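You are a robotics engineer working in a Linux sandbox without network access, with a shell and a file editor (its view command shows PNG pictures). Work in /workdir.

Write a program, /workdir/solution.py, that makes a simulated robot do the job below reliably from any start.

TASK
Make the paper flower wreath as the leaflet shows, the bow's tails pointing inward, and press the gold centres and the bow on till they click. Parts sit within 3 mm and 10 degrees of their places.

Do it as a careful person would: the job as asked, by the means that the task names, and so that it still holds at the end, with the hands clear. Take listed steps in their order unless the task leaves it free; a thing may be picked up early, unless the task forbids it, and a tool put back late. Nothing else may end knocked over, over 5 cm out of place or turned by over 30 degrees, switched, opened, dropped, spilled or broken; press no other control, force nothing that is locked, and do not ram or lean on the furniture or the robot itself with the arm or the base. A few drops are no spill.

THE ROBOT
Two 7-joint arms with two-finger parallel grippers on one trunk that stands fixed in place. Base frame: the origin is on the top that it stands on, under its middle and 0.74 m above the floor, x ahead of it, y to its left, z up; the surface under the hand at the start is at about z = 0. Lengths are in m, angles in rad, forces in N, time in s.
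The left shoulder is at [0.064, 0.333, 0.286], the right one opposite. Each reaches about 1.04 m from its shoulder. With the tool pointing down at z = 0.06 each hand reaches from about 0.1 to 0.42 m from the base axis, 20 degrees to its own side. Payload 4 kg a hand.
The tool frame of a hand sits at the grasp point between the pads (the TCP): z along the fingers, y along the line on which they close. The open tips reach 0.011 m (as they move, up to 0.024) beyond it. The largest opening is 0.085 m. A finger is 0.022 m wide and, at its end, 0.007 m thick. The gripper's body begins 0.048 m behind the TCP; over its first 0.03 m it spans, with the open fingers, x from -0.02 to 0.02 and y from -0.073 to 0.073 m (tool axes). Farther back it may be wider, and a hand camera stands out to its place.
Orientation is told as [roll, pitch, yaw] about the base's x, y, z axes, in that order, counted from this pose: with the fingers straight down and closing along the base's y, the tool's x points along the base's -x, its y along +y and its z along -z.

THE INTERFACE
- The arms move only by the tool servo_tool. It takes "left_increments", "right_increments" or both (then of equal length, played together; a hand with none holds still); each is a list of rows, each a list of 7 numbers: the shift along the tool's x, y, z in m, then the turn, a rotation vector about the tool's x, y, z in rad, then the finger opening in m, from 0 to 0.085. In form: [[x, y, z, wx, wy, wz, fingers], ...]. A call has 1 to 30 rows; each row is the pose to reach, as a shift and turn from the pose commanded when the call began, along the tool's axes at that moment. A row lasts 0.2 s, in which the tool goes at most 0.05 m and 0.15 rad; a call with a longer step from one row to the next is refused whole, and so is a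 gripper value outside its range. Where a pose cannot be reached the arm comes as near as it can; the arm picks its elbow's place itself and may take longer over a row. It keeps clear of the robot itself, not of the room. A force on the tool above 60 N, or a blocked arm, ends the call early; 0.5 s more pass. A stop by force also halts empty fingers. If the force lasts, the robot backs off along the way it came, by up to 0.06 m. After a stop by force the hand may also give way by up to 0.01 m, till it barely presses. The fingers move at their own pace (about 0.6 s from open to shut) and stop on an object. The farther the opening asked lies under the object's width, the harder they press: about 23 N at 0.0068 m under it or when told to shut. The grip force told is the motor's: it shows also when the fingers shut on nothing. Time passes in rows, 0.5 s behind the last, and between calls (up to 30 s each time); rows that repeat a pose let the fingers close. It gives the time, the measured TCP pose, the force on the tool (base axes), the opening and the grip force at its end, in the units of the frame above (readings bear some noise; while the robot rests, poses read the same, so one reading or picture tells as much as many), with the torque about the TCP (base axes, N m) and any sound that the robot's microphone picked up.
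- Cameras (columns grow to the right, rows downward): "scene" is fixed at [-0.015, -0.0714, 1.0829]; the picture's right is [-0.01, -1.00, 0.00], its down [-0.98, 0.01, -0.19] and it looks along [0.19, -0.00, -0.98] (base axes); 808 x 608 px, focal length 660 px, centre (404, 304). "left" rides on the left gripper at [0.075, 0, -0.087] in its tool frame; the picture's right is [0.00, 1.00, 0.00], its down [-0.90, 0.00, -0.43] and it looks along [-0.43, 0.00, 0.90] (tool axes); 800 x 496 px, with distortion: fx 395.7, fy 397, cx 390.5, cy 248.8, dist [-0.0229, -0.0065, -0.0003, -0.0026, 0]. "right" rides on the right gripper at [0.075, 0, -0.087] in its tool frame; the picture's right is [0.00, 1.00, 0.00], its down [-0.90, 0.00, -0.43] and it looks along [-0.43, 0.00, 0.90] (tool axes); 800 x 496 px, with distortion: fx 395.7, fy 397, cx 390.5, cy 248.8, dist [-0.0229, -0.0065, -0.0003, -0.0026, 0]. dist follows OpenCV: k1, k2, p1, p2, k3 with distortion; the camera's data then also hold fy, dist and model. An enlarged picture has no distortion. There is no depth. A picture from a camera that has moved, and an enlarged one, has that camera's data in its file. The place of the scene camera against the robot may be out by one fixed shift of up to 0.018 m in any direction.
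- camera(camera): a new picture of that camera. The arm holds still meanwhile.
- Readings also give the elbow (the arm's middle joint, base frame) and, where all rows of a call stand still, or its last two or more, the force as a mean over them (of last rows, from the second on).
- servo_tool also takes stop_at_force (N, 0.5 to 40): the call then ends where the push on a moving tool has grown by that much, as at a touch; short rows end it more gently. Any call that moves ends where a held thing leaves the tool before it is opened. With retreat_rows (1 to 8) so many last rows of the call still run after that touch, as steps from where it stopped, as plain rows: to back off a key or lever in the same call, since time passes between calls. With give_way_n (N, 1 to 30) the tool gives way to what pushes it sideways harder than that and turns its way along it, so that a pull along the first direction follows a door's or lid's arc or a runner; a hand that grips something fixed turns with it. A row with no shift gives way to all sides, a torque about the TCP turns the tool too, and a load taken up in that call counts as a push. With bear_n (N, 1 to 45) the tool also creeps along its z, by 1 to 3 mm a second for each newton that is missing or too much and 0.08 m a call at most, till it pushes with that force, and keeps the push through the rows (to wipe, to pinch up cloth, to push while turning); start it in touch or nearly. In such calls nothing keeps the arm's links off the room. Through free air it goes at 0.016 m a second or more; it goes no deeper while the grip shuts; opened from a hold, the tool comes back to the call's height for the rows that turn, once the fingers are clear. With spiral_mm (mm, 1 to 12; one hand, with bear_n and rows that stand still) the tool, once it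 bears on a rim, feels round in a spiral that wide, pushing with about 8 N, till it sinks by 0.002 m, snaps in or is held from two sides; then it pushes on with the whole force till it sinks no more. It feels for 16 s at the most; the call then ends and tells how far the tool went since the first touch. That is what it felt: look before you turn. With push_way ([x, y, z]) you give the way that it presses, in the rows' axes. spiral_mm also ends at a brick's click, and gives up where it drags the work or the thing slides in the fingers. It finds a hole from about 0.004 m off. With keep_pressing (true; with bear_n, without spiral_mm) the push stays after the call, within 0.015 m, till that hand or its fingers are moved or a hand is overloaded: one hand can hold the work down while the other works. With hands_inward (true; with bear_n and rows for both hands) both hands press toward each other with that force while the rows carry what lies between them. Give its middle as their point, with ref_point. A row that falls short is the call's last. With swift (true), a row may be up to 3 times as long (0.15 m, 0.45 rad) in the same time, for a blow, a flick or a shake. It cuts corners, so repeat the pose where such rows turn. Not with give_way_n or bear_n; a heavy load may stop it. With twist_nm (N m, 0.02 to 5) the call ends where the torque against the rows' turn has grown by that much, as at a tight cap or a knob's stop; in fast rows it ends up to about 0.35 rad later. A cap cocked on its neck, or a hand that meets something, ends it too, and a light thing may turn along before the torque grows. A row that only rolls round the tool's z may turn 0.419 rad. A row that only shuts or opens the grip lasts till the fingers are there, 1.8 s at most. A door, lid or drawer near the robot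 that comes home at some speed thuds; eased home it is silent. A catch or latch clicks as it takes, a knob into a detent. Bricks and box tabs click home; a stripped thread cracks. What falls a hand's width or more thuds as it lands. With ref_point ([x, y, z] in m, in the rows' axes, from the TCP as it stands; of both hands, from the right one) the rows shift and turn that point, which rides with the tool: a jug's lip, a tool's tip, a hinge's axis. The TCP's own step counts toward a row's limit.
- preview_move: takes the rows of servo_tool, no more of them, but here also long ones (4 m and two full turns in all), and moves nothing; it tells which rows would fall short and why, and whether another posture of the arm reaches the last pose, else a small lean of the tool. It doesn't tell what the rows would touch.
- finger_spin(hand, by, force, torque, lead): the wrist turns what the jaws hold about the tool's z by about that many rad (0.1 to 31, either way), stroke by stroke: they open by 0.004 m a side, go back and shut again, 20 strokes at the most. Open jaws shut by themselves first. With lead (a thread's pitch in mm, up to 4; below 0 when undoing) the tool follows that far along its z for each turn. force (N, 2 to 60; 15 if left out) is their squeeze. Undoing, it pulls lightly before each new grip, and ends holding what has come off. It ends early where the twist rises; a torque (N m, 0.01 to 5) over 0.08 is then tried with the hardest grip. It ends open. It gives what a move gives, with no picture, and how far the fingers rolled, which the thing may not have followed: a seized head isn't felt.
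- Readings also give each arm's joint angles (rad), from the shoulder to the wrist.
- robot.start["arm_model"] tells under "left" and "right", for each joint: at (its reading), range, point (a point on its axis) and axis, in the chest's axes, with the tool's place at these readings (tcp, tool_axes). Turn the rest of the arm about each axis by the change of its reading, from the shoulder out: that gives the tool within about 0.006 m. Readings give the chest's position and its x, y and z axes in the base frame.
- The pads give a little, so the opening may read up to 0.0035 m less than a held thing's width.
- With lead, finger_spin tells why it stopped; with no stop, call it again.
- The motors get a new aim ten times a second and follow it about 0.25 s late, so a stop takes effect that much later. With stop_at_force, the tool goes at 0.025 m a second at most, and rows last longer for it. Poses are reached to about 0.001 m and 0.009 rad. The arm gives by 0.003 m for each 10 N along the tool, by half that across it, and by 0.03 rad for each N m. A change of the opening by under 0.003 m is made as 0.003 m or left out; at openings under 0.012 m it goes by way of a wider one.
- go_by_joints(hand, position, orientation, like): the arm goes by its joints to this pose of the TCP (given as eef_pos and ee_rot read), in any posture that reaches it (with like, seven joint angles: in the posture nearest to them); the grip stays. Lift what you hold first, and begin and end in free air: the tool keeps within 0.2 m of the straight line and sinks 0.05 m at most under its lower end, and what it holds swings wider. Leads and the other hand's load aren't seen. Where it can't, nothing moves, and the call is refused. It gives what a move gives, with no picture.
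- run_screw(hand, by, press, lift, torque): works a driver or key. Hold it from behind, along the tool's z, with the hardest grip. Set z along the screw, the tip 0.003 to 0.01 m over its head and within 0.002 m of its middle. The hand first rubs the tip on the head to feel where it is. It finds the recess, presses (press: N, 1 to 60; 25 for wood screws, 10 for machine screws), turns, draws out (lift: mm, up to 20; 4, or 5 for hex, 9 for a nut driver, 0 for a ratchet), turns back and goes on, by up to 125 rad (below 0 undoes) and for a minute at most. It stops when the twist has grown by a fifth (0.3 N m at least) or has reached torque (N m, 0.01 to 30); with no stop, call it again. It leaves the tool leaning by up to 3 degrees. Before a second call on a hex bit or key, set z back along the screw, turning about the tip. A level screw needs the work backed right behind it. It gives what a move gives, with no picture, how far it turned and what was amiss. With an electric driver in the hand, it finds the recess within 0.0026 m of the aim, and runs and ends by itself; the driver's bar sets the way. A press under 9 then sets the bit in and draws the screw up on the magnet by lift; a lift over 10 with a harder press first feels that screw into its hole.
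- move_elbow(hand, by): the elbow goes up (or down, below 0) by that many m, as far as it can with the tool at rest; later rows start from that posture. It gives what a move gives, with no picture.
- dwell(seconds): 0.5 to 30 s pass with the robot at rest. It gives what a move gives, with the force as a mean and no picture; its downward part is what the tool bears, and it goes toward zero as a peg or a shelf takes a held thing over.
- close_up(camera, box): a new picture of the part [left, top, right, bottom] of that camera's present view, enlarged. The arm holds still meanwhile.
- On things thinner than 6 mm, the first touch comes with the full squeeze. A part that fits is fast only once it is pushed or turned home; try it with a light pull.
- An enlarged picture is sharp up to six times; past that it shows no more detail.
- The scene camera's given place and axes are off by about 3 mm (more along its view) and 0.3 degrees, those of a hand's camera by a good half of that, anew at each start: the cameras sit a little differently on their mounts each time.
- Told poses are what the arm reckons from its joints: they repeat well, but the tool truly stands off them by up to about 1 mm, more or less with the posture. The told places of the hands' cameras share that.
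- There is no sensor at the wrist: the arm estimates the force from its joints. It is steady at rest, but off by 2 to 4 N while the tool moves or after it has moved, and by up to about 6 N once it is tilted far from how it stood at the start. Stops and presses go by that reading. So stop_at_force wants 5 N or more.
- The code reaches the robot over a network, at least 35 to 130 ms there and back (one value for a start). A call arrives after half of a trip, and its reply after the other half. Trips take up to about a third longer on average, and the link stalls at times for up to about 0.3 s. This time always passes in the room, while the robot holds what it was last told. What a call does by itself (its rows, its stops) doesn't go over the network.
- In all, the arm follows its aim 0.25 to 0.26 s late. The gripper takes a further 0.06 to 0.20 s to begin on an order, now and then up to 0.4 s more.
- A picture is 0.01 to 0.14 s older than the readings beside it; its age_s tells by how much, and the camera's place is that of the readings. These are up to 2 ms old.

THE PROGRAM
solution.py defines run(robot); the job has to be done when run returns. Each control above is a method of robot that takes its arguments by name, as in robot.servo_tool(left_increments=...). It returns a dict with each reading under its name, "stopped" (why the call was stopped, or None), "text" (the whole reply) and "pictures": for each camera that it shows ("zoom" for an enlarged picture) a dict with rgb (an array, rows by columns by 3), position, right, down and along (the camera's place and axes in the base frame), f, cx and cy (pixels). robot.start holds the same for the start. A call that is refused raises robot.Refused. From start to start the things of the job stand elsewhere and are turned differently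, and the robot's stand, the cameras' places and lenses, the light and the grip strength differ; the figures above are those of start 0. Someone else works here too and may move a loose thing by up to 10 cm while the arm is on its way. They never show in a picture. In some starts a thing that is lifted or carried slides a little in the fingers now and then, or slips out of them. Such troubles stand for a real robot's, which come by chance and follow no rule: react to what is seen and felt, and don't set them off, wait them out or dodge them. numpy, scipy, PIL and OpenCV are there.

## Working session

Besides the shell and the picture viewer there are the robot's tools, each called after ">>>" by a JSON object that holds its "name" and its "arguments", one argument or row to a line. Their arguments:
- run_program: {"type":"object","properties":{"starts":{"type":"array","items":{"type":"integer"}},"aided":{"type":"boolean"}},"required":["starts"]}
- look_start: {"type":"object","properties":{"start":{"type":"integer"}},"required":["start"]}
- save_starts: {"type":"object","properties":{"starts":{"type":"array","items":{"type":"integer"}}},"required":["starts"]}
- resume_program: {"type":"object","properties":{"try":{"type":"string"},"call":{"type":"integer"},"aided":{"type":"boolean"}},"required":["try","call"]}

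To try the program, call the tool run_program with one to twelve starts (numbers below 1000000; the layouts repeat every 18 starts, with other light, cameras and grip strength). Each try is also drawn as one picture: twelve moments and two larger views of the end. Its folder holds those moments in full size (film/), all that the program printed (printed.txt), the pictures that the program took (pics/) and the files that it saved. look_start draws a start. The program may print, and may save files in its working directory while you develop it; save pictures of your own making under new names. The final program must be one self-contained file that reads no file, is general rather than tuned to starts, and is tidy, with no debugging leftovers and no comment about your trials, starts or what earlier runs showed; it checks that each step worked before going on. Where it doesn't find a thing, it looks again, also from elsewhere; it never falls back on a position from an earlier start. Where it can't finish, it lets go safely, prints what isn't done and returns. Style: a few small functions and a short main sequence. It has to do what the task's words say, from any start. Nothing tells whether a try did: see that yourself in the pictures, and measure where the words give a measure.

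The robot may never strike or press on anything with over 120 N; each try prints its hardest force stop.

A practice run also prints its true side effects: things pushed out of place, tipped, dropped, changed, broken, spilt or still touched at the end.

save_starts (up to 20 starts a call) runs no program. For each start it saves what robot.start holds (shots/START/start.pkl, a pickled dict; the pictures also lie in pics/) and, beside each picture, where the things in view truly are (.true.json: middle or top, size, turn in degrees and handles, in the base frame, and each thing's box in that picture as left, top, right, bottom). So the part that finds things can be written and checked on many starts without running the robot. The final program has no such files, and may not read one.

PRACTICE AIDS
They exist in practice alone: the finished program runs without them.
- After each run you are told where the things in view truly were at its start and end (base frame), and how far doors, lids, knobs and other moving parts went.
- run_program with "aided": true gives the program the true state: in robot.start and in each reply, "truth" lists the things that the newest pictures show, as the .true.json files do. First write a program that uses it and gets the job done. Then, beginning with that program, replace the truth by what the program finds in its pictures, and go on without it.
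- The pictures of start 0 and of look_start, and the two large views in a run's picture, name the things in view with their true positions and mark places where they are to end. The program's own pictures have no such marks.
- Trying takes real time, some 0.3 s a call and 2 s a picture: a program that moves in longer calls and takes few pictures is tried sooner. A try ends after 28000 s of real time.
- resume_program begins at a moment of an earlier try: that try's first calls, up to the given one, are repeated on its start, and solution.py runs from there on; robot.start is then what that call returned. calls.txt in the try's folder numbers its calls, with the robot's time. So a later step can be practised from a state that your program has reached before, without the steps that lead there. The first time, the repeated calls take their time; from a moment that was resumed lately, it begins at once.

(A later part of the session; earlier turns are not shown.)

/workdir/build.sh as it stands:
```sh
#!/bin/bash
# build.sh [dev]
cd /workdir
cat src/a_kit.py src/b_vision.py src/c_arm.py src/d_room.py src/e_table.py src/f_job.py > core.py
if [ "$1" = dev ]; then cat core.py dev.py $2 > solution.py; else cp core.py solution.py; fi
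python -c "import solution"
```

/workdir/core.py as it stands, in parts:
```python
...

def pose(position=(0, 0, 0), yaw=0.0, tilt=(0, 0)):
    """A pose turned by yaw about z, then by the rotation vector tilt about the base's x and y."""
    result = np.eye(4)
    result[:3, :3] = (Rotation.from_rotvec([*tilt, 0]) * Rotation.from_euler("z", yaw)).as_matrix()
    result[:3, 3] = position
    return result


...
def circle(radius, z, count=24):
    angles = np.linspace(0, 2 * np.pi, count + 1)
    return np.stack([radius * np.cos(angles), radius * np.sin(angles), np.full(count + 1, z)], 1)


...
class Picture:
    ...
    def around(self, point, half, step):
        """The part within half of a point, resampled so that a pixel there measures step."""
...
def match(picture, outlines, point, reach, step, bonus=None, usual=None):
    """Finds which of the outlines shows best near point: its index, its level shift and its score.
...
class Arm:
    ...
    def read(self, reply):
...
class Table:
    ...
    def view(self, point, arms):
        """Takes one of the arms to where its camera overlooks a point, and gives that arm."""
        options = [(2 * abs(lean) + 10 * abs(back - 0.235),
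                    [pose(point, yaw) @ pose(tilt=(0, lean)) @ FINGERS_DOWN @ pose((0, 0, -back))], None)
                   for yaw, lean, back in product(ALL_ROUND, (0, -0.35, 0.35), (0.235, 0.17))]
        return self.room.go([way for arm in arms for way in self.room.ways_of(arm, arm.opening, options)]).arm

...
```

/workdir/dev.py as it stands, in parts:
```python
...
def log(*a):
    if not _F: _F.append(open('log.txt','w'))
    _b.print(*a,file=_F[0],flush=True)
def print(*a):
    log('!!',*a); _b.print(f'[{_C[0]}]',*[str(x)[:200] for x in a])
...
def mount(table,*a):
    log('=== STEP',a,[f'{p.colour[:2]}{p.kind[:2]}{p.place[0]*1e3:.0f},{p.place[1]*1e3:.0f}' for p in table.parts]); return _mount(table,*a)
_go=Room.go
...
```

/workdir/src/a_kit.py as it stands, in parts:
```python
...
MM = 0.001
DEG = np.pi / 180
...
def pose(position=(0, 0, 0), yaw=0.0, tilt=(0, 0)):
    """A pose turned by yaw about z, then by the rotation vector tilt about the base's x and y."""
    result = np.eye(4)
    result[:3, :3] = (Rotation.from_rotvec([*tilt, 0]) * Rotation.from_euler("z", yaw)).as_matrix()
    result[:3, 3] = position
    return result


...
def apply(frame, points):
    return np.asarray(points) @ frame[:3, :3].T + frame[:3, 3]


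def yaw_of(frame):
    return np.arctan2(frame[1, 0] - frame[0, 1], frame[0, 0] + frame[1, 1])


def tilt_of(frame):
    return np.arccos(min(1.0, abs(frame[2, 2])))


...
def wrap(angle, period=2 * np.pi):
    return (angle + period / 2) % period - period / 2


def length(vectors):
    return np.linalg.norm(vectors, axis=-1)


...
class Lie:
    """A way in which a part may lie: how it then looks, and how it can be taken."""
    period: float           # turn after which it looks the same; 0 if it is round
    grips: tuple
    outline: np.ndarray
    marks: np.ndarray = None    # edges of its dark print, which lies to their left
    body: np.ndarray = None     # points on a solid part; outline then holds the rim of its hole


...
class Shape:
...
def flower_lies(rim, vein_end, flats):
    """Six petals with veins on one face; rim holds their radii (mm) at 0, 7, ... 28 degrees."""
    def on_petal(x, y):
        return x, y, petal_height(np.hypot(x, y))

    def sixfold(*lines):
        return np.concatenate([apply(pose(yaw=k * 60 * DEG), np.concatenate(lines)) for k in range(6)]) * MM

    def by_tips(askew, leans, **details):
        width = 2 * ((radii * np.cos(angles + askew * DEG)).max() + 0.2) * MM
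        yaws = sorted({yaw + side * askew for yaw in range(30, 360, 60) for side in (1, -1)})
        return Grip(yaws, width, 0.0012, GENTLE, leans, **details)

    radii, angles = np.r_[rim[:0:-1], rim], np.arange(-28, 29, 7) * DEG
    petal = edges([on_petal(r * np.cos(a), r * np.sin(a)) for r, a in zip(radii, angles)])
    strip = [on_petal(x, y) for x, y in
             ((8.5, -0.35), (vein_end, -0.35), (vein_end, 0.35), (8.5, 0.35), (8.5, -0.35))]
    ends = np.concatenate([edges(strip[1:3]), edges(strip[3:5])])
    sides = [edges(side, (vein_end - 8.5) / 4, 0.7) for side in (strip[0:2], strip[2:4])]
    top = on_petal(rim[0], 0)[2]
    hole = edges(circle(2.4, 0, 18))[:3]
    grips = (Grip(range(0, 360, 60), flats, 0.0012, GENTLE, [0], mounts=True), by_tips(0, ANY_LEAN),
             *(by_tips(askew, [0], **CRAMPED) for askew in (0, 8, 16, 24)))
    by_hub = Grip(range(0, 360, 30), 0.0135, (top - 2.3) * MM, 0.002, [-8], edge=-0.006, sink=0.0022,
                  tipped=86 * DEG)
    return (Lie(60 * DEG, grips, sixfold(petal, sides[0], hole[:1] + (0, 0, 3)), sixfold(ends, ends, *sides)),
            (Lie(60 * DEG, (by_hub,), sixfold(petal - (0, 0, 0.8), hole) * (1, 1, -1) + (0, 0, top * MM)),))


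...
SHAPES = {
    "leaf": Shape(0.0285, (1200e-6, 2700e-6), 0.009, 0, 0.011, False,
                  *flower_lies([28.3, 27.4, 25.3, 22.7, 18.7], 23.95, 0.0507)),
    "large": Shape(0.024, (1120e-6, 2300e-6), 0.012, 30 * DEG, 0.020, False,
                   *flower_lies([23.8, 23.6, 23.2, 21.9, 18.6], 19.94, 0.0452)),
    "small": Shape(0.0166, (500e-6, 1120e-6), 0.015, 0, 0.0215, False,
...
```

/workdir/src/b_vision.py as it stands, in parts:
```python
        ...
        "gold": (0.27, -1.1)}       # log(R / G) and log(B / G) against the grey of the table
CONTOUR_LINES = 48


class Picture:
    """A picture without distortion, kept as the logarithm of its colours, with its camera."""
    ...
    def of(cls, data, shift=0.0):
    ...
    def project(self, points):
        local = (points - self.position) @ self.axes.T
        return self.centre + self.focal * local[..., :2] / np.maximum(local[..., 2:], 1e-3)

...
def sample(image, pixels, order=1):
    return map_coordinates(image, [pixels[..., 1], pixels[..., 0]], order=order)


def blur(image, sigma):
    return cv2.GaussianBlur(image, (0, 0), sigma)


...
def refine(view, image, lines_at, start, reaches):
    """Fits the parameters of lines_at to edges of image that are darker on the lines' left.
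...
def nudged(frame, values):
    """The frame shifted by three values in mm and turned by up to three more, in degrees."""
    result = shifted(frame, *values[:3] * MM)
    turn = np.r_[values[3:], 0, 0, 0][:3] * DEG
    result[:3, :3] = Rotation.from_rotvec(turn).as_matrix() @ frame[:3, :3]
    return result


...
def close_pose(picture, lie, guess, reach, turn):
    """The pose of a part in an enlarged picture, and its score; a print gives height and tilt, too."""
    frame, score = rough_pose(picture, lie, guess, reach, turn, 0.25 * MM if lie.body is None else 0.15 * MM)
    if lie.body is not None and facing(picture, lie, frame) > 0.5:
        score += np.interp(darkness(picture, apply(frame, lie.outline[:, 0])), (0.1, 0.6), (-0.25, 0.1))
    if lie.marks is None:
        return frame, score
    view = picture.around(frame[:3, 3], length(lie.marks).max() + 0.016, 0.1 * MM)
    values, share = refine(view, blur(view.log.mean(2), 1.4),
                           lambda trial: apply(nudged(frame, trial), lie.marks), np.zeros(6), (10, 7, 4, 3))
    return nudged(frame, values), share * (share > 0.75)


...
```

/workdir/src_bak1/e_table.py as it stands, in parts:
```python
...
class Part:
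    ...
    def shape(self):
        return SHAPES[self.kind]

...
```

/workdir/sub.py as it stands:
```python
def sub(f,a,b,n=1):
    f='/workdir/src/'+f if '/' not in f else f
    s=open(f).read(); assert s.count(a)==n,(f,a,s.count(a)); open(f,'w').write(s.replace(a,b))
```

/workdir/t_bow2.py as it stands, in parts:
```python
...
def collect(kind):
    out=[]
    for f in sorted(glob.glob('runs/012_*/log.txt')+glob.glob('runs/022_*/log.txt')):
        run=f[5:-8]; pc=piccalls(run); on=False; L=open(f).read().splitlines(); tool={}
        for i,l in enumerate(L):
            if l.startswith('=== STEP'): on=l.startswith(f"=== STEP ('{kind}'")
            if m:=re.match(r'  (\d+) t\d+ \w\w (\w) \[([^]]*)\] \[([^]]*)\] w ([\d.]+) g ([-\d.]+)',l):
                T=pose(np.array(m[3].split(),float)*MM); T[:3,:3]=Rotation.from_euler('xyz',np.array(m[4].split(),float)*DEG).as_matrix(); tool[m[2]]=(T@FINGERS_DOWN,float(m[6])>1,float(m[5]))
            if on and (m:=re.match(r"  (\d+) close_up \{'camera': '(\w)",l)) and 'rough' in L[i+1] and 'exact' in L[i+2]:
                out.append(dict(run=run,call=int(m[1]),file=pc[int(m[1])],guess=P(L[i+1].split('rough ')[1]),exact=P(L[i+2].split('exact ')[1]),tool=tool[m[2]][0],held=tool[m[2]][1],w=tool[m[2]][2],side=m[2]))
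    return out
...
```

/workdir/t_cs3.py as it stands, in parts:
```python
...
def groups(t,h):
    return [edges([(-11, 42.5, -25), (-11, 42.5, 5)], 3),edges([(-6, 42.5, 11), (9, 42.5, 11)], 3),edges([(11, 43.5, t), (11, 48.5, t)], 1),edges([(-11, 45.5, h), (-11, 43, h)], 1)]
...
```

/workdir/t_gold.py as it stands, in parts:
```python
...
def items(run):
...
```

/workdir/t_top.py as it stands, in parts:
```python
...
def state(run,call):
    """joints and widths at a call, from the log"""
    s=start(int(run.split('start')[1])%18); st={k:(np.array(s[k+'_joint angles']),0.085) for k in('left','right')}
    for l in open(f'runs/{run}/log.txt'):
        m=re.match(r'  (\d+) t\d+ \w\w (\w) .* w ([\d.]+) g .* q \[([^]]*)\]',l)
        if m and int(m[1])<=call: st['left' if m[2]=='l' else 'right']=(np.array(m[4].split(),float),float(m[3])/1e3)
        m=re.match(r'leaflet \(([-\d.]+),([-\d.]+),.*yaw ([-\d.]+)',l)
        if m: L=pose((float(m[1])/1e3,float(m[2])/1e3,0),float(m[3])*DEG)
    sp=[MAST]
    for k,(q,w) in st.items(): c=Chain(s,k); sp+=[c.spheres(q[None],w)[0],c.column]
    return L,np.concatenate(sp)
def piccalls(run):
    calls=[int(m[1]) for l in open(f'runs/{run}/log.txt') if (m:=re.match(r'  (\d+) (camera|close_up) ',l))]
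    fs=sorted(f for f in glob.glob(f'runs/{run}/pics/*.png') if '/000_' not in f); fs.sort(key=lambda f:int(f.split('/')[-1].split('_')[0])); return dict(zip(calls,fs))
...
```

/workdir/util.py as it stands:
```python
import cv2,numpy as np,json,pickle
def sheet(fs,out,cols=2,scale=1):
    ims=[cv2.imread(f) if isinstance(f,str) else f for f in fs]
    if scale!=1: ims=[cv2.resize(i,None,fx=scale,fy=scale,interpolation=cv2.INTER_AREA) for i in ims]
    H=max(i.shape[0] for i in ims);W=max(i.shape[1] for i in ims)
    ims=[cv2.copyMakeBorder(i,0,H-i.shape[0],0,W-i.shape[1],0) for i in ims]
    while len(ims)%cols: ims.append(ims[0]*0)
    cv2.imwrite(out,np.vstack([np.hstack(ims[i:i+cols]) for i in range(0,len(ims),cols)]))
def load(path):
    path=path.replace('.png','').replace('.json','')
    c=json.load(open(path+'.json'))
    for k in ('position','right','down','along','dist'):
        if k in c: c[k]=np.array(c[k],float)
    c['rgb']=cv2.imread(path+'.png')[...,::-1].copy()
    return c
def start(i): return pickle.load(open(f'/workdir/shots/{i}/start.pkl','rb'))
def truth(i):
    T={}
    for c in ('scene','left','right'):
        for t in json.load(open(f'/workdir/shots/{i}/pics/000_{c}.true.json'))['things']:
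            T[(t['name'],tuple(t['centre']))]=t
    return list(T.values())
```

```bash
cd /workdir && ls shots | tr '\n' ' '; ls runs | tr '\n' ' ' | tail -c 900; echo; python - <<'E'
from util import *
import os
for i in sorted(map(int,os.listdir('shots'))):
    s=start(i); o=[]
    for c in ('scene','left','right'):
        rgb=s['pictures'][c]['rgb']
        o.append(f"{c[0]} med {np.median(rgb.reshape(-1,3),0)} sat {(rgb.max(2)>248).mean():.2f}")
    print(i,' | '.join(o))
E
```

```text
0 1 10 11 12 13 14 15 16 17 2 28 3 4 5 6 7 8 9  010_start3 010_start4 010_start6 011_start3 011_start4 012_start11 012_start12 012_start13 012_start14 012_start15 012_start16 012_start17 012_start5 012_start6 012_start7 012_start8 012_start9 013_start1 014_start2 015_start1 016_start1 017_start1 017_start4 018_start1 018_start4 019_start1 020_start1 020_start4 021_start1 021_start4 021_start9 022_start16 022_start19 022_start20 022_start21 022_start22 022_start23 022_start24 022_start26 022_start27 022_start28 022_start29 022_start7 024_start21 024_start26 024_start30 025_start21 026_start21 026_start26 026_start30 027_start30 028_start30 029_start21 029_start26 029_start30 030_start21 030_start26 030_start30 030_start31 031_start36 031_start37 031_start38 031_start39 031_start40 031_start41 031_start42 031_start43 031_start44 031_start45 031_start46 031_start47 032_start48 032_start49 032_start50 032_start51 032_start52 032_start53 
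0 s med [117. 110. 102.] sat 0.00 | l med [108. 106. 102.] sat 0.00 | r med [114. 116. 116.] sat 0.00
1 s med [122. 121. 114.] sat 0.00 | l med [98. 94. 85.] sat 0.00 | r med [145. 150. 146.] sat 0.00
2 s med [132. 126. 113.] sat 0.00 | l med [116. 111.  96.] sat 0.00 | r med [135. 134. 130.] sat 0.00
3 s med [145. 135. 121.] sat 0.00 | l med [99. 98. 88.] sat 0.00 | r med [177. 167. 148.] sat 0.03
4 s med [141. 133. 120.] sat 0.01 | l med [125. 122. 118.] sat 0.00 | r med [118. 114. 111.] sat 0.00
5 s med [127. 123. 119.] sat 0.00 | l med [119. 118. 113.] sat 0.00 | r med [139. 138. 139.] sat 0.00
6 s med [141. 135. 133.] sat 0.00 | l med [119. 127. 129.] sat 0.00 | r med [143. 143. 143.] sat 0.00
7 s med [147. 150. 144.] sat 0.04 | l med [126. 128. 124.] sat 0.00 | r med [157. 162. 160.] sat 0.00
8 s med [108. 105.  97.] sat 0.00 | l med [68. 71. 67.] sat 0.00 | r med [141. 142. 137.] sat 0.00
9 s med [124. 116. 107.] sat 0.01 | l med [131. 126. 120.] sat 0.00 | r med [151. 151. 146.] sat 0.00
10 s med [137. 127. 115.] sat 0.00 | l med [104.  99.  92.] sat 0.00 | r med [104.  98.  90.] sat 0.00
11 s med [115. 117. 117.] sat 0.00 | l med [79. 78. 72.] sat 0.00 | r med [116. 121. 118.] sat 0.00
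12 s med [125. 117. 105.] sat 0.02 | l med [117. 109.  90.] sat 0.00 | r med [134. 125. 108.] sat 0.00
13 s med [146. 150. 145.] sat 0.01 | l med [118. 121. 110.] sat 0.00 | r med [179. 176. 167.] sat 0.08
14 s med [124. 119. 109.] sat 0.00 | l med [103.  97.  87.] sat 0.00 | r med [136. 128. 113.] sat 0.00
15 s med [132. 130. 122.] sat 0.00 | l med [71. 71. 64.] sat 0.00 | r med [150. 155. 151.] sat 0.00
16 s med [135. 130. 124.] sat 0.00 | l med [103. 103.  95.] sat 0.00 | r med [148. 152. 149.] sat 0.00
17 s med [122. 123. 119.] sat 0.00 | l med [109. 105.  96.] sat 0.00 | r med [144. 140. 133.] sat 0.00
28 s med [143. 136. 122.] sat 0.01 | l med [138. 134. 121.] sat 0.00 | r med [152. 147. 139.] sat 0.00
```

```bash
cd /workdir && python - <<'E'
from t_top import *
import os
run='032_start49'
pc=piccalls(run)
for f in sorted(glob.glob(f'runs/{run}/pics/000_*.png')):
    rgb=cv2.imread(f); print(f, np.median(rgb.reshape(-1,3),0),(rgb.max(2)>248).mean().round(2))
for c,f in list(pc.items())[:60]:
    rgb=cv2.imread(f); d=json.load(open(f.replace('.png','.json'))); print(c,f.split('/')[-1],np.round(d['position'],2), np.median(rgb.reshape(-1,3),0),(rgb.max(2)>248).mean().round(2))
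E
```

```text
runs/032_start49/pics/000_left.png [121. 134. 136.] 0.0
runs/032_start49/pics/000_right.png [241. 252. 253.] 0.63
runs/032_start49/pics/000_scene.png [143. 155. 159.] 0.01
3 004_left.png [0.37 0.21 0.43] [136. 157. 161.] 0.06
4 005_right.png [ 0.43 -0.19  0.44] [232. 247. 253.] 0.61
7 009_left.png [0.4  0.23 0.47] [143. 161. 168.] 0.01
8 010_right.png [ 0.46 -0.16  0.48] [234. 251. 254.] 0.67
12 016_scene.png [ 0.01 -0.24  1.02] [147. 157. 162.] 0.02
15 020_right.png [0.23 0.03 0.33] [244. 247. 249.] 0.52
17 022_right.png [0.23 0.05 0.32] [222. 225. 227.] 0.3
18 023_zoom.png [0.23 0.05 0.32] [224. 225. 226.] 0.22
20 026_scene.png [ 0.01 -0.24  1.02] [148. 158. 162.] 0.02
23 030_right.png [0.25 0.22 0.16] [204. 209. 212.] 0.08
24 031_zoom.png [0.25 0.22 0.16] [184. 215. 197.] 0.01
30 039_zoom.png [0.25 0.08 0.16] [ 96. 135. 100.] 0.01
31 040_zoom.png [0.25 0.08 0.16] [ 96. 142. 113.] 0.02
34 044_zoom.png [0.26 0.12 0.14] [ 93. 128. 105.] 0.02
37 047_zoom.png [0.26 0.12 0.12] [ 91. 122. 106.] 0.02
40 051_zoom.png [0.26 0.12 0.16] [100. 132. 110.] 0.0
45 058_left.png [ 0.32 -0.25  0.16] [167. 170. 169.] 0.02
46 059_zoom.png [ 0.32 -0.25  0.16] [159. 169. 162.] 0.0
57 073_right.png [-0.03  0.14  0.16] [193. 199. 204.] 0.18
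58 074_zoom.png [-0.03  0.14  0.16] [171. 188. 183.] 0.0
64 082_zoom.png [ 0.17 -0.04  0.16] [103. 133. 102.] 0.02
65 083_zoom.png [ 0.17 -0.04  0.16] [106. 156. 121.] 0.1
68 086_zoom.png [ 0.13 -0.06  0.14] [ 91. 129. 105.] 0.07
71 090_zoom.png [ 0.13 -0.06  0.12] [ 94. 132. 108.] 0.07
74 093_zoom.png [ 0.13 -0.06  0.16] [106. 150. 124.] 0.04
75 094_scene.png [ 0.01 -0.24  1.02] [142. 151. 156.] 0.04
77 096_right.png [ 0.17 -0.09  0.33] [230. 234. 235.] 0.39
82 102_left.png [ 0.3  -0.23  0.16] [168. 171. 167.] 0.01
83 103_zoom.png [ 0.3  -0.23  0.16] [160. 170. 163.] 0.0
89 110_zoom.png [ 0.27 -0.1   0.16] [72. 95. 70.] 0.0
90 112_zoom.png [ 0.27 -0.1   0.16] [ 63. 107.  87.] 0.0
93 115_zoom.png [ 0.31 -0.12  0.14] [ 71. 109.  89.] 0.0
96 119_zoom.png [ 0.31 -0.12  0.12] [ 65. 100.  78.] 0.0
99 122_zoom.png [ 0.31 -0.13  0.16] [ 90. 139. 119.] 0.0
105 129_right.png [ 0.35 -0.29  0.15] [253. 254. 254.] 0.67
106 130_zoom.png [ 0.35 -0.29  0.15] [227. 230. 234.] 0.25
107 131_scene.png [ 0.01 -0.24  1.02] [146. 155. 160.] 0.02
109 133_right.png [ 0.37 -0.32  0.33] [254. 254. 254.] 0.72
111 135_right.png [ 0.48 -0.26  0.33] [253. 253. 253.] 0.67
116 141_right.png [-0.1   0.23  0.28] [113. 121. 124.] 0.2
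118 143_right.png [0.16 0.08 0.28] [149. 153. 165.] 0.11
120 146_right.png [ 0.25 -0.25  0.28] [224. 226. 229.] 0.36
123 149_left.png [0.38 0.   0.33] [154. 159. 157.] 0.01
128 155_right.png [-0.1  -0.2   0.28] [224. 223. 231.] 0.47
133 161_left.png [0.27 0.37 0.28] [116. 128. 132.] 0.0
135 163_left.png [0.52 0.27 0.33] [118. 126. 126.] 0.0
137 165_left.png [0.3  0.23 0.33] [144. 151. 150.] 0.0
141 170_left.png [-0.01 -0.18  0.28] [49. 49. 49.] 0.0
147 177_right.png [-0.11 -0.25  0.28] [253. 253. 253.] 0.61
151 182_right.png [ 0.56 -0.22  0.33] [231. 238. 242.] 0.45
157 188_left.png [-0.13  0.25  0.28] [124. 139. 143.] 0.0
164 196_right.png [0.17 0.04 0.28] [150. 161. 173.] 0.09
168 201_left.png [0.52 0.15 0.33] [143. 148. 147.] 0.0
171 204_right.png [ 0.5  -0.18  0.33] [237. 239. 242.] 0.44
174 207_right.png [ 0.05 -0.11  0.28] [221. 224. 229.] 0.41
178 212_left.png [ 0.49 -0.1   0.33] [153. 158. 156.] 0.0
181 215_right.png [ 0.52 -0.32  0.33] [250. 253. 253.] 0.6
183 217_right.png [ 0.17 -0.06  0.28] [132. 142. 153.] 0.0
187 222_left.png [0.53 0.2  0.33] [135. 144. 142.] 0.0
189 224_left.png [0.5  0.03 0.33] [160. 164. 163.] 0.0
```

>>> {"name": "save_starts", "arguments": {
  "starts": [49,50,51,52,13,31]
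}}

```text
shots/49: start.pkl, pics/000_scene.true.json, pics/000_right.true.json, pics/000_left.true.json
shots/50: start.pkl, pics/000_scene.true.json, pics/000_right.true.json, pics/000_left.true.json
shots/51: start.pkl, pics/000_scene.true.json, pics/000_right.true.json, pics/000_left.true.json
shots/52: start.pkl, pics/000_scene.true.json, pics/000_right.true.json, pics/000_left.true.json
shots/13: start.pkl, pics/000_scene.true.json, pics/000_right.true.json, pics/000_left.true.json
shots/31: start.pkl, pics/000_scene.true.json, pics/000_right.true.json, pics/000_left.true.json
```

>>> {"name": "save_starts", "arguments": {
  "starts": [100,101,102,103,104,105,106,107,108,109,110,111,112,113,114,115,116,117,118,119]
}}

```text
shots/100: start.pkl, pics/000_scene.true.json, pics/000_right.true.json, pics/000_left.true.json
shots/101: start.pkl, pics/000_scene.true.json, pics/000_right.true.json, pics/000_left.true.json
shots/102: start.pkl, pics/000_scene.true.json, pics/000_right.true.json, pics/000_left.true.json
shots/103: start.pkl, pics/000_scene.true.json, pics/000_right.true.json, pics/000_left.true.json
shots/104: start.pkl, pics/000_scene.true.json, pics/000_right.true.json, pics/000_left.true.json
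shots/105: start.pkl, pics/000_scene.true.json, pics/000_right.true.json, pics/000_left.true.json
shots/106: start.pkl, pics/000_scene.true.json, pics/000_right.true.json, pics/000_left.true.json
shots/107: start.pkl, pics/000_scene.true.json, pics/000_right.true.json, pics/000_left.true.json
shots/108: start.pkl, pics/000_scene.true.json, pics/000_right.true.json, pics/000_left.true.json
shots/109: start.pkl, pics/000_scene.true.json, pics/000_right.true.json, pics/000_left.true.json
shots/110: start.pkl, pics/000_scene.true.json, pics/000_right.true.json, pics/000_left.true.json
shots/111: start.pkl, pics/000_scene.true.json, pics/000_right.true.json, pics/000_left.true.json
shots/112: start.pkl, pics/000_scene.true.json, pics/000_right.true.json, pics/000_left.true.json
shots/113: start.pkl, pics/000_scene.true.json, pics/000_right.true.json, pics/000_left.true.json
shots/114: start.pkl, pics/000_scene.true.json, pics/000_right.true.json, pics/000_left.true.json
shots/115: start.pkl, pics/000_scene.true.json, pics/000_right.true.json, pics/000_left.true.json
shots/116: start.pkl, pics/000_scene.true.json, pics/000_right.true.json, pics/000_left.true.json
shots/117: start.pkl, pics/000_scene.true.json, pics/000_right.true.json, pics/000_left.true.json
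shots/118: start.pkl, pics/000_scene.true.json, pics/000_right.true.json, pics/000_left.true.json
shots/119: start.pkl, pics/000_scene.true.json, pics/000_right.true.json, pics/000_left.true.json
```

>>> {"name": "save_starts", "arguments": {
  "starts": [120,121,122,123,124,125,126,127,128,129,130,131,132,133,134,135,136,137,138,139]
}}

```text
shots/120: start.pkl, pics/000_scene.true.json, pics/000_right.true.json, pics/000_left.true.json
shots/121: start.pkl, pics/000_scene.true.json, pics/000_right.true.json, pics/000_left.true.json
shots/122: start.pkl, pics/000_scene.true.json, pics/000_right.true.json, pics/000_left.true.json
shots/123: start.pkl, pics/000_scene.true.json, pics/000_right.true.json, pics/000_left.true.json
shots/124: start.pkl, pics/000_scene.true.json, pics/000_right.true.json, pics/000_left.true.json
shots/125: start.pkl, pics/000_scene.true.json, pics/000_right.true.json, pics/000_left.true.json
shots/126: start.pkl, pics/000_scene.true.json, pics/000_right.true.json, pics/000_left.true.json
shots/127: start.pkl, pics/000_scene.true.json, pics/000_right.true.json, pics/000_left.true.json
shots/128: start.pkl, pics/000_scene.true.json, pics/000_right.true.json, pics/000_left.true.json
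shots/129: start.pkl, pics/000_scene.true.json, pics/000_right.true.json, pics/000_left.true.json
shots/130: start.pkl, pics/000_scene.true.json, pics/000_right.true.json, pics/000_left.true.json
shots/131: start.pkl, pics/000_scene.true.json, pics/000_right.true.json, pics/000_left.true.json
shots/132: start.pkl, pics/000_scene.true.json, pics/000_right.true.json, pics/000_left.true.json
shots/133: start.pkl, pics/000_scene.true.json, pics/000_right.true.json, pics/000_left.true.json
shots/134: start.pkl, pics/000_scene.true.json, pics/000_right.true.json, pics/000_left.true.json
shots/135: start.pkl, pics/000_scene.true.json, pics/000_right.true.json, pics/000_left.true.json
shots/136: start.pkl, pics/000_scene.true.json, pics/000_right.true.json, pics/000_left.true.json
shots/137: start.pkl, pics/000_scene.true.json, pics/000_right.true.json, pics/000_left.true.json
shots/138: start.pkl, pics/000_scene.true.json, pics/000_right.true.json, pics/000_left.true.json
shots/139: start.pkl, pics/000_scene.true.json, pics/000_right.true.json, pics/000_left.true.json
```

>>> {"name": "save_starts", "arguments": {
  "starts": [140,141,142,143,144,145,146,147,148,149,150,151,152,153,154,155,156,157,158,159]
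}}

```text
shots/140: start.pkl, pics/000_scene.true.json, pics/000_right.true.json, pics/000_left.true.json
shots/141: start.pkl, pics/000_scene.true.json, pics/000_right.true.json, pics/000_left.true.json
shots/142: start.pkl, pics/000_scene.true.json, pics/000_right.true.json, pics/000_left.true.json
shots/143: start.pkl, pics/000_scene.true.json, pics/000_right.true.json, pics/000_left.true.json
shots/144: start.pkl, pics/000_scene.true.json, pics/000_right.true.json, pics/000_left.true.json
shots/145: start.pkl, pics/000_scene.true.json, pics/000_right.true.json, pics/000_left.true.json
shots/146: start.pkl, pics/000_scene.true.json, pics/000_right.true.json, pics/000_left.true.json
shots/147: start.pkl, pics/000_scene.true.json, pics/000_right.true.json, pics/000_left.true.json
shots/148: start.pkl, pics/000_scene.true.json, pics/000_right.true.json, pics/000_left.true.json
shots/149: start.pkl, pics/000_scene.true.json, pics/000_right.true.json, pics/000_left.true.json
shots/150: start.pkl, pics/000_scene.true.json, pics/000_right.true.json, pics/000_left.true.json
shots/151: start.pkl, pics/000_scene.true.json, pics/000_right.true.json, pics/000_left.true.json
shots/152: start.pkl, pics/000_scene.true.json, pics/000_right.true.json, pics/000_left.true.json
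shots/153: start.pkl, pics/000_scene.true.json, pics/000_right.true.json, pics/000_left.true.json
shots/154: start.pkl, pics/000_scene.true.json, pics/000_right.true.json, pics/000_left.true.json
shots/155: start.pkl, pics/000_scene.true.json, pics/000_right.true.json, pics/000_left.true.json
shots/156: start.pkl, pics/000_scene.true.json, pics/000_right.true.json, pics/000_left.true.json
shots/157: start.pkl, pics/000_scene.true.json, pics/000_right.true.json, pics/000_left.true.json
shots/158: start.pkl, pics/000_scene.true.json, pics/000_right.true.json, pics/000_left.true.json
shots/159: start.pkl, pics/000_scene.true.json, pics/000_right.true.json, pics/000_left.true.json
```

```bash
cd /workdir && python - <<'E'
from util import *
import os
R=[]
for i in sorted(map(int,os.listdir('shots'))):
    s=start(i); o=[i,i%18]
    for c in ('scene','left','right'):
        rgb=s['pictures'][c]['rgb']
        o+=[int(np.percentile(rgb.max(2),75)),round(float((rgb.max(2)>248).mean()),2)]
    R.append(o)
R.sort(key=lambda o:-max(o[2],o[4],o[6]))
for o in R[:22]: print(o)
R.sort(key=lambda o:min(o[2],o[4],o[6]))
print()
for o in R[:8]: print(o)
print(len(R))
sheet([f'shots/{i}/pics/000_{c}.png' for i in (49,13,31) for c in ('right','scene')],'v/a.png',2,0.6)
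E
```

```text
[49, 13, 180, 0.01, 184, 0.0, 255, 0.63]
[151, 7, 170, 0.03, 184, 0.04, 227, 0.08]
[152, 8, 189, 0.03, 155, 0.0, 215, 0.09]
[116, 8, 196, 0.04, 171, 0.01, 213, 0.1]
[13, 13, 174, 0.01, 152, 0.0, 209, 0.08]
[121, 13, 190, 0.01, 183, 0.05, 209, 0.0]
[125, 17, 142, 0.0, 146, 0.0, 206, 0.05]
[145, 1, 202, 0.06, 154, 0.0, 203, 0.01]
[114, 6, 199, 0.01, 196, 0.03, 187, 0.01]
[156, 12, 197, 0.05, 159, 0.04, 181, 0.01]
[51, 15, 180, 0.05, 143, 0.0, 195, 0.08]
[52, 16, 188, 0.06, 194, 0.12, 174, 0.0]
[144, 0, 162, 0.01, 170, 0.0, 193, 0.0]
[110, 2, 168, 0.0, 157, 0.0, 191, 0.0]
[3, 3, 168, 0.0, 149, 0.0, 188, 0.03]
[50, 14, 182, 0.02, 152, 0.0, 188, 0.02]
[118, 10, 182, 0.0, 162, 0.0, 188, 0.02]
[143, 17, 150, 0.0, 135, 0.0, 185, 0.01]
[28, 10, 171, 0.01, 160, 0.0, 184, 0.0]
[134, 8, 184, 0.03, 181, 0.05, 150, 0.0]
[112, 4, 168, 0.01, 171, 0.0, 180, 0.01]
[106, 16, 179, 0.01, 164, 0.06, 174, 0.0]

[15, 15, 163, 0.0, 92, 0.0, 175, 0.0]
[8, 8, 143, 0.0, 93, 0.0, 156, 0.0]
[11, 11, 156, 0.0, 104, 0.0, 137, 0.0]
[113, 5, 140, 0.0, 115, 0.0, 152, 0.0]
[127, 1, 151, 0.0, 117, 0.0, 149, 0.0]
[159, 15, 147, 0.0, 117, 0.0, 124, 0.0]
[120, 12, 142, 0.0, 121, 0.0, 171, 0.0]
[132, 6, 169, 0.01, 141, 0.0, 122, 0.0]
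84
```

View /workdir/v/a.png

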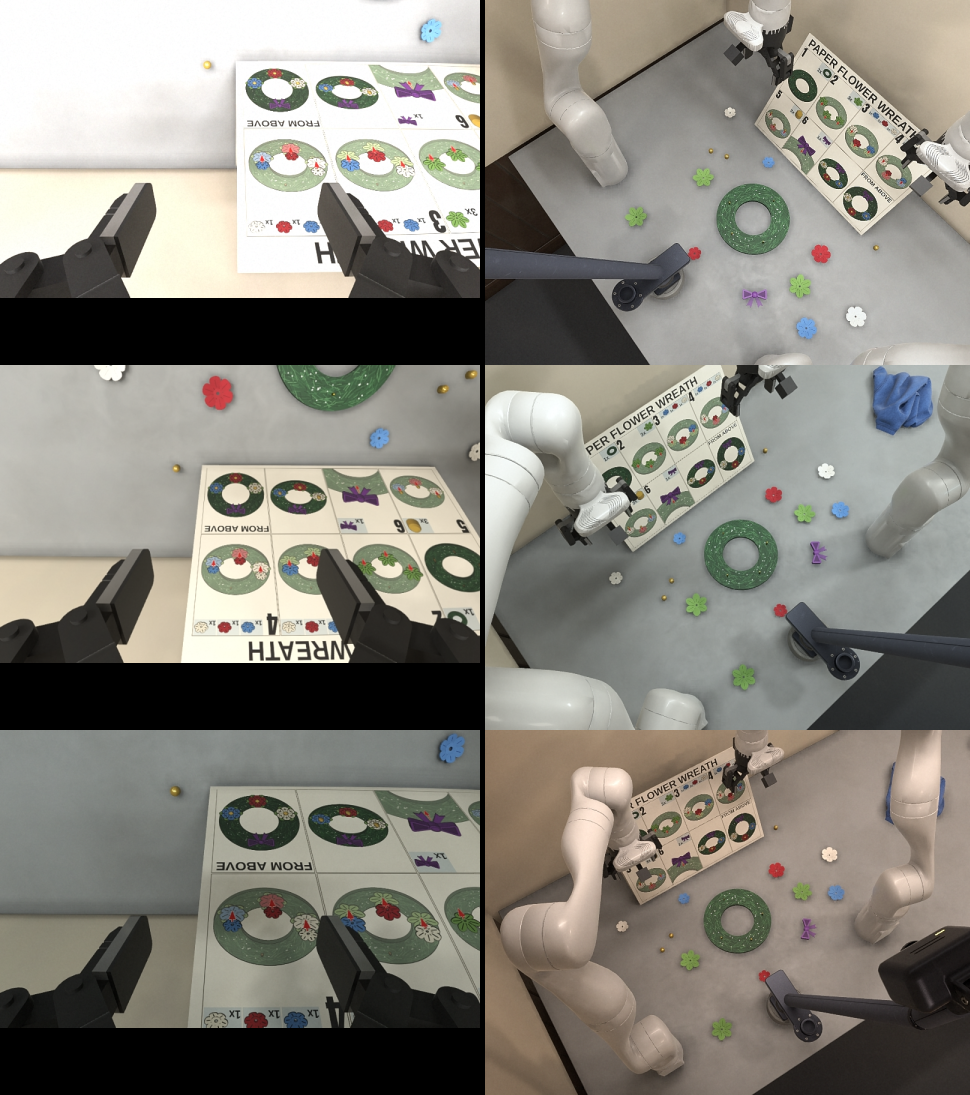

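```bash
cd /workdir && python - <<'E'
from t_top import *
ims=[]
for run in ['032_start49','032_start50','032_start51','032_start52','032_start48','032_start53']:
    pc=piccalls(run); step=None; got=[]
    L=open(f'runs/{run}/log.txt').read().split('\n')
    for i,l in enumerate(L):
        if l.startswith('=== STEP'): step=l.split(')')[0]
        m=re.match(r'  (\d+) close_up',l)
        if m and step and "'white', 'white'" in step:
            ex=[x for x in L[i+1:i+4] if 'exact' in x]
            got.append((int(m[1]),ex[0].split()[-1] if ex else None))
    print(run,got)
    for c,e in ([g for g in got if g[1]][:4]):
        im=cv2.resize(cv2.imread(pc[c]),(480,298),interpolation=cv2.INTER_AREA); cv2.putText(im,f'{run[-7:]} {c} {e}',(3,14),0,0.5,(255,0,255)); ims.append(im)
sheet(ims[:16],'v/a.png',4)
E
```

```text
032_start49 [(106, '0.0'), (194, '0.0'), (195, '0.0'), (196, '0.0'), (197, '0.0'), (198, '0.0'), (199, '0.0')]
032_start50 [(92, '1.0'), (95, '1.0'), (109, '1.0'), (115, None), (116, '0.97'), (119, '1.0'), (122, '0.99'), (125, '1.0'), (171, '1.0'), (177, None), (178, '1.0'), (181, '1.0'), (184, '1.0'), (187, '1.0')]
032_start51 [(84, '1.0'), (90, None), (91, '1.0'), (94, '1.0'), (97, '1.0'), (100, '1.0'), (164, '1.0'), (170, None), (171, '0.97'), (174, '0.99'), (177, '0.97'), (180, '1.0')]
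032_start52 [(92, '1.0'), (98, None), (99, '1.0'), (102, '1.0'), (105, '1.0'), (108, '1.0'), (155, '1.0'), (161, None), (162, '1.0'), (165, '1.0'), (168, '1.0'), (171, '1.0')]
032_start48 [(112, '1.0'), (118, None), (119, '1.0'), (122, '1.0'), (125, '0.97'), (128, '1.0'), (176, '1.0'), (182, None), (183, '1.0'), (186, '1.0'), (189, '1.0'), (192, '1.0')]
032_start53 [(103, '1.0'), (110, None), (111, '1.0'), (114, '1.0'), (117, '1.0'), (120, '1.0'), (168, '1.0'), (174, None), (175, '1.0'), (178, '1.0'), (181, '1.0'), (184, '1.0')]
```

View /workdir/v/a.png

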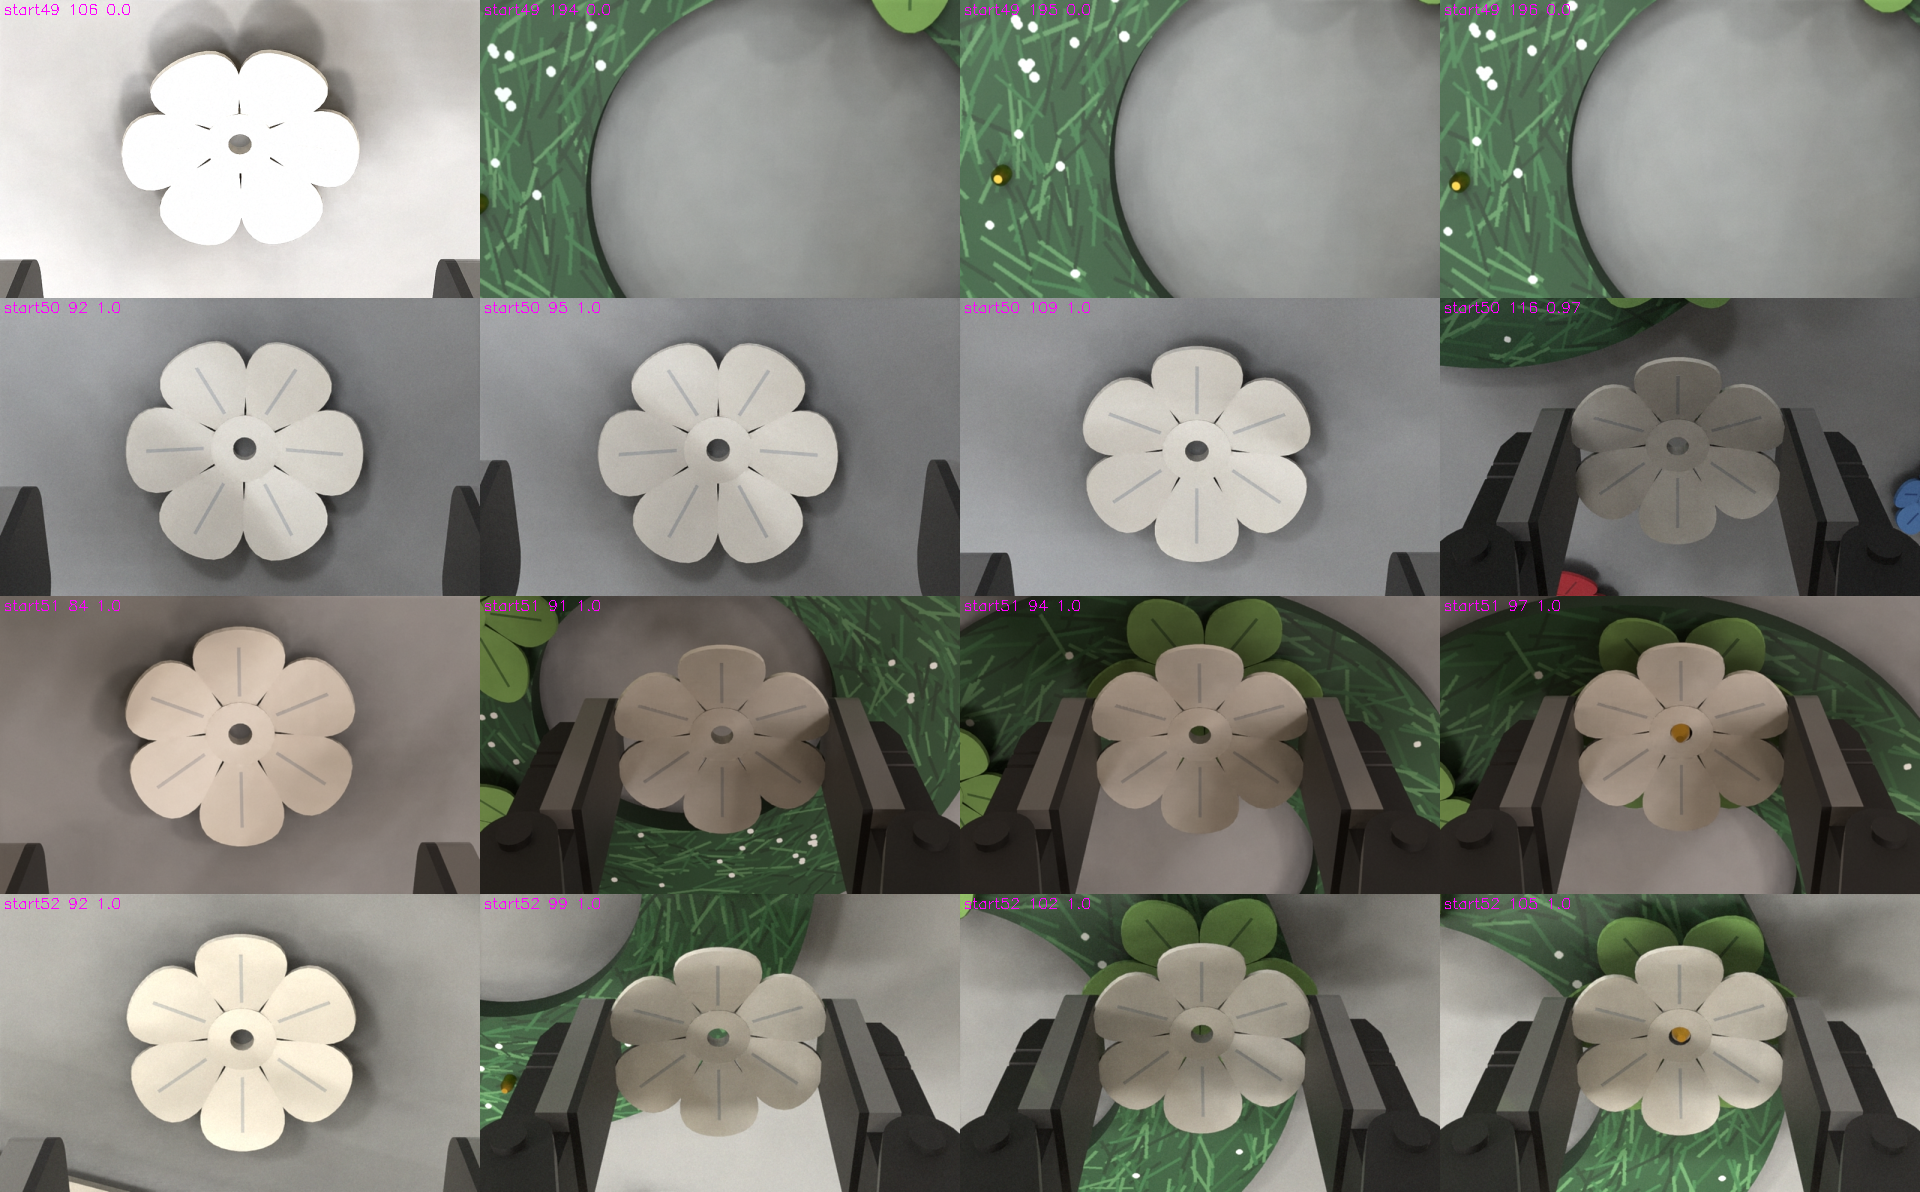

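```bash
cd /workdir && cat sub.py && cp -r src src_bak4 && python - <<'E'
from sub import sub
sub('a_kit.py','''    marks: np.ndarray = None    # edges of its dark print, which lies to their left
''','''    marks: np.ndarray = None    # edges of its dark print, which lies to their left
    face: np.ndarray = None     # edges of its face, which lies to their right
''')
sub('a_kit.py','''    return (Lie(60 * DEG, grips, sixfold(petal, sides[0], hole[:1] + (0, 0, 3)), sixfold(ends, ends, *sides)),
''','''    return (Lie(60 * DEG, grips, sixfold(petal, sides[0], hole[:1] + (0, 0, 3)), sixfold(ends, ends, *sides),
                sixfold(petal[:, ::-1], hole + (0, 0, 3))),
''')
sub('b_vision.py','''    values, share = refine(view, blur(view.log.mean(2), 1.4),
                           lambda trial: apply(nudged(frame, trial), lie.marks), np.zeros(6), (10, 7, 4, 3))
    return nudged(frame, values), share * (share > 0.75)
''','''    light = blur(view.log.mean(2), 1.4)
    washed_out = sample(light, view.project(apply(frame, lie.marks[:, 0]))) > GLARE
    lines = lie.face if lie.face is not None and washed_out.mean() > 0.3 else lie.marks
    values, share = refine(view, light, lambda trial: apply(nudged(frame, trial), lines), np.zeros(6),
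                           (10, 7, 4, 3))
    return nudged(frame, values), share * (share > 0.75)
''')
sub('b_vision.py','''CONTOUR_LINES = 48
''','''GLARE = np.log(245 + 8)     # brightness from which a print no longer shows
CONTOUR_LINES = 48
''')
E
./build.sh
cat > t_glare.py <<'E'
from t_top import *
from multiprocessing import Pool
def cases():
    out=[]
    for run in sorted(glob.glob('runs/03[12]_start*')):
        run=run[5:]; pc=piccalls(run); step=None
        L=open(f'runs/{run}/log.txt').read().split('\n')
        for i,l in enumerate(L):
            if l.startswith('=== STEP'): step=l.split(')')[0]
            m=re.match(r'  (\d+) close_up',l)
            if m and step and "'white', 'white'" in step and i+2<len(L):
                e=re.match(r'    exact \(([-\d.]+),([-\d.]+),([-\d.]+)\) yaw ([-\d.]+) tilt ([-\d.]+) ([\d.]+)',L[i+2])
                if e and float(e[6])>0.9: out.append((run,int(m[1]),pc[int(m[1])],'large' if 'large' in step else 'small',[float(x) for x in e.groups()]))
    return out
def one(c):
    run,call,f,kind,e=c; d=load(f); lie=SHAPES[kind].upright
    g=pose(np.array(e[:3])*MM+(0.001,-0.001,0.0005),e[3]*DEG+0.03)
    P=Picture.of(d); ref,s0=close_pose(P,lie,g,0.004,15*DEG)
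    v=sample(np.exp(P.log.mean(2))-8,P.project(apply(ref@pose(yaw=0.2),lie.marks[:,0]))); lvl=np.median(v)
    res=[]
    for target in (240,260,280,300,330,380):
        d2=dict(d); d2['rgb']=np.clip(d['rgb']*(target/lvl),0,255).astype(np.uint8)
        fr,s=close_pose(Picture.of(d2),lie,g,0.004,15*DEG); ch=np.linalg.inv(ref)@fr
        res.append((s,length((fr-ref)[:2,3])*1e3,(fr-ref)[2,3]*1e3,abs(wrap(yaw_of(ch),60*DEG))/DEG,tilt_of(ch)/DEG))
    return res
if __name__=='__main__':
    C=cases(); R=np.array(Pool(4).map(one,C)); np.set_printoptions(precision=2,suppress=True,linewidth=200); print(R.shape)
    for k in range(R.shape[1]):
        r=R[:,k]; ok=r[:,0]>0; print(k,'fail',(~ok).sum(),'median',np.median(r[ok],0),'p95',np.percentile(abs(r[ok]),95,0),'max',abs(r[ok]).max(0))
    pickle.dump((C,R),open('glare.pkl','wb'))
E
nproc; time python t_glare.py
```

```text
def sub(f,a,b,n=1):
    f='/workdir/src/'+f if '/' not in f else f
    s=open(f).read(); assert s.count(a)==n,(f,a,s.count(a)); open(f,'w').write(s.replace(a,b))
2
(181, 6, 5)
0 fail 29 median [ 1.    0.01 -0.    0.01  0.05] p95 [1.   0.06 0.1  0.03 0.18] max [1.   0.2  0.23 0.23 0.38]
1 fail 166 median [ 0.92  0.02 -0.01  0.01  0.13] p95 [1.   0.11 0.1  0.03 0.31] max [1.   0.16 0.15 0.03 0.36]
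numpy/_core/fromnumeric.py:3860: RuntimeWarning: Mean of empty slice.
  return _methods._mean(a, axis=axis, dtype=dtype,
numpy/_core/_methods.py:136: RuntimeWarning: invalid value encountered in divide
  ret = um.true_divide(
Traceback (most recent call last):
  File "/workdir/t_glare.py", line 29, in <module>
    r=R[:,k]; ok=r[:,0]>0; print(k,'fail',(~ok).sum(),'median',np.median(r[ok],0),'p95',np.percentile(abs(r[ok]),95,0),'max',abs(r[ok]).max(0))
                                                                                        ~~~~~~~~~~~~~^^^^^^^^^^^^^^^^^
IndexError: index -1 is out of bounds for axis 0 with size 0

real	1m13.641s
user	2m19.510s
sys	0m5.096s
```

```bash
cd /workdir && cat > t_glare2.py <<'E'
from t_glare import *
C=cases(); ims=[]
for kind in ('large','small'):
    cs=[c for c in C if c[3]==kind]
    for c in (cs[0],cs[2]):
        run,call,f,kind,e=c; d=load(f); lie=SHAPES[kind].upright
        g=pose(np.array(e[:3])*MM,e[3]*DEG); P=Picture.of(d); ref,s0=close_pose(P,lie,g,0.004,15*DEG)
        r=SHAPES[kind].radius+0.003; v=P.around(ref[:3,3]+(0,0,0.005),r,r/380)
        im=np.clip((np.exp(v.log)-8)*1.2,0,255).astype(np.uint8)[...,::-1].copy()
        for a in v.project(apply(ref,lie.face[:,0])): cv2.circle(im,tuple(np.round(a*16).astype(int).tolist()),30,(0,0,255),-1,cv2.LINE_AA,4)
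        ims.append(im)
sheet(ims,'v/a.png',2)
E
python t_glare2.py
```

```text
(no output)
```

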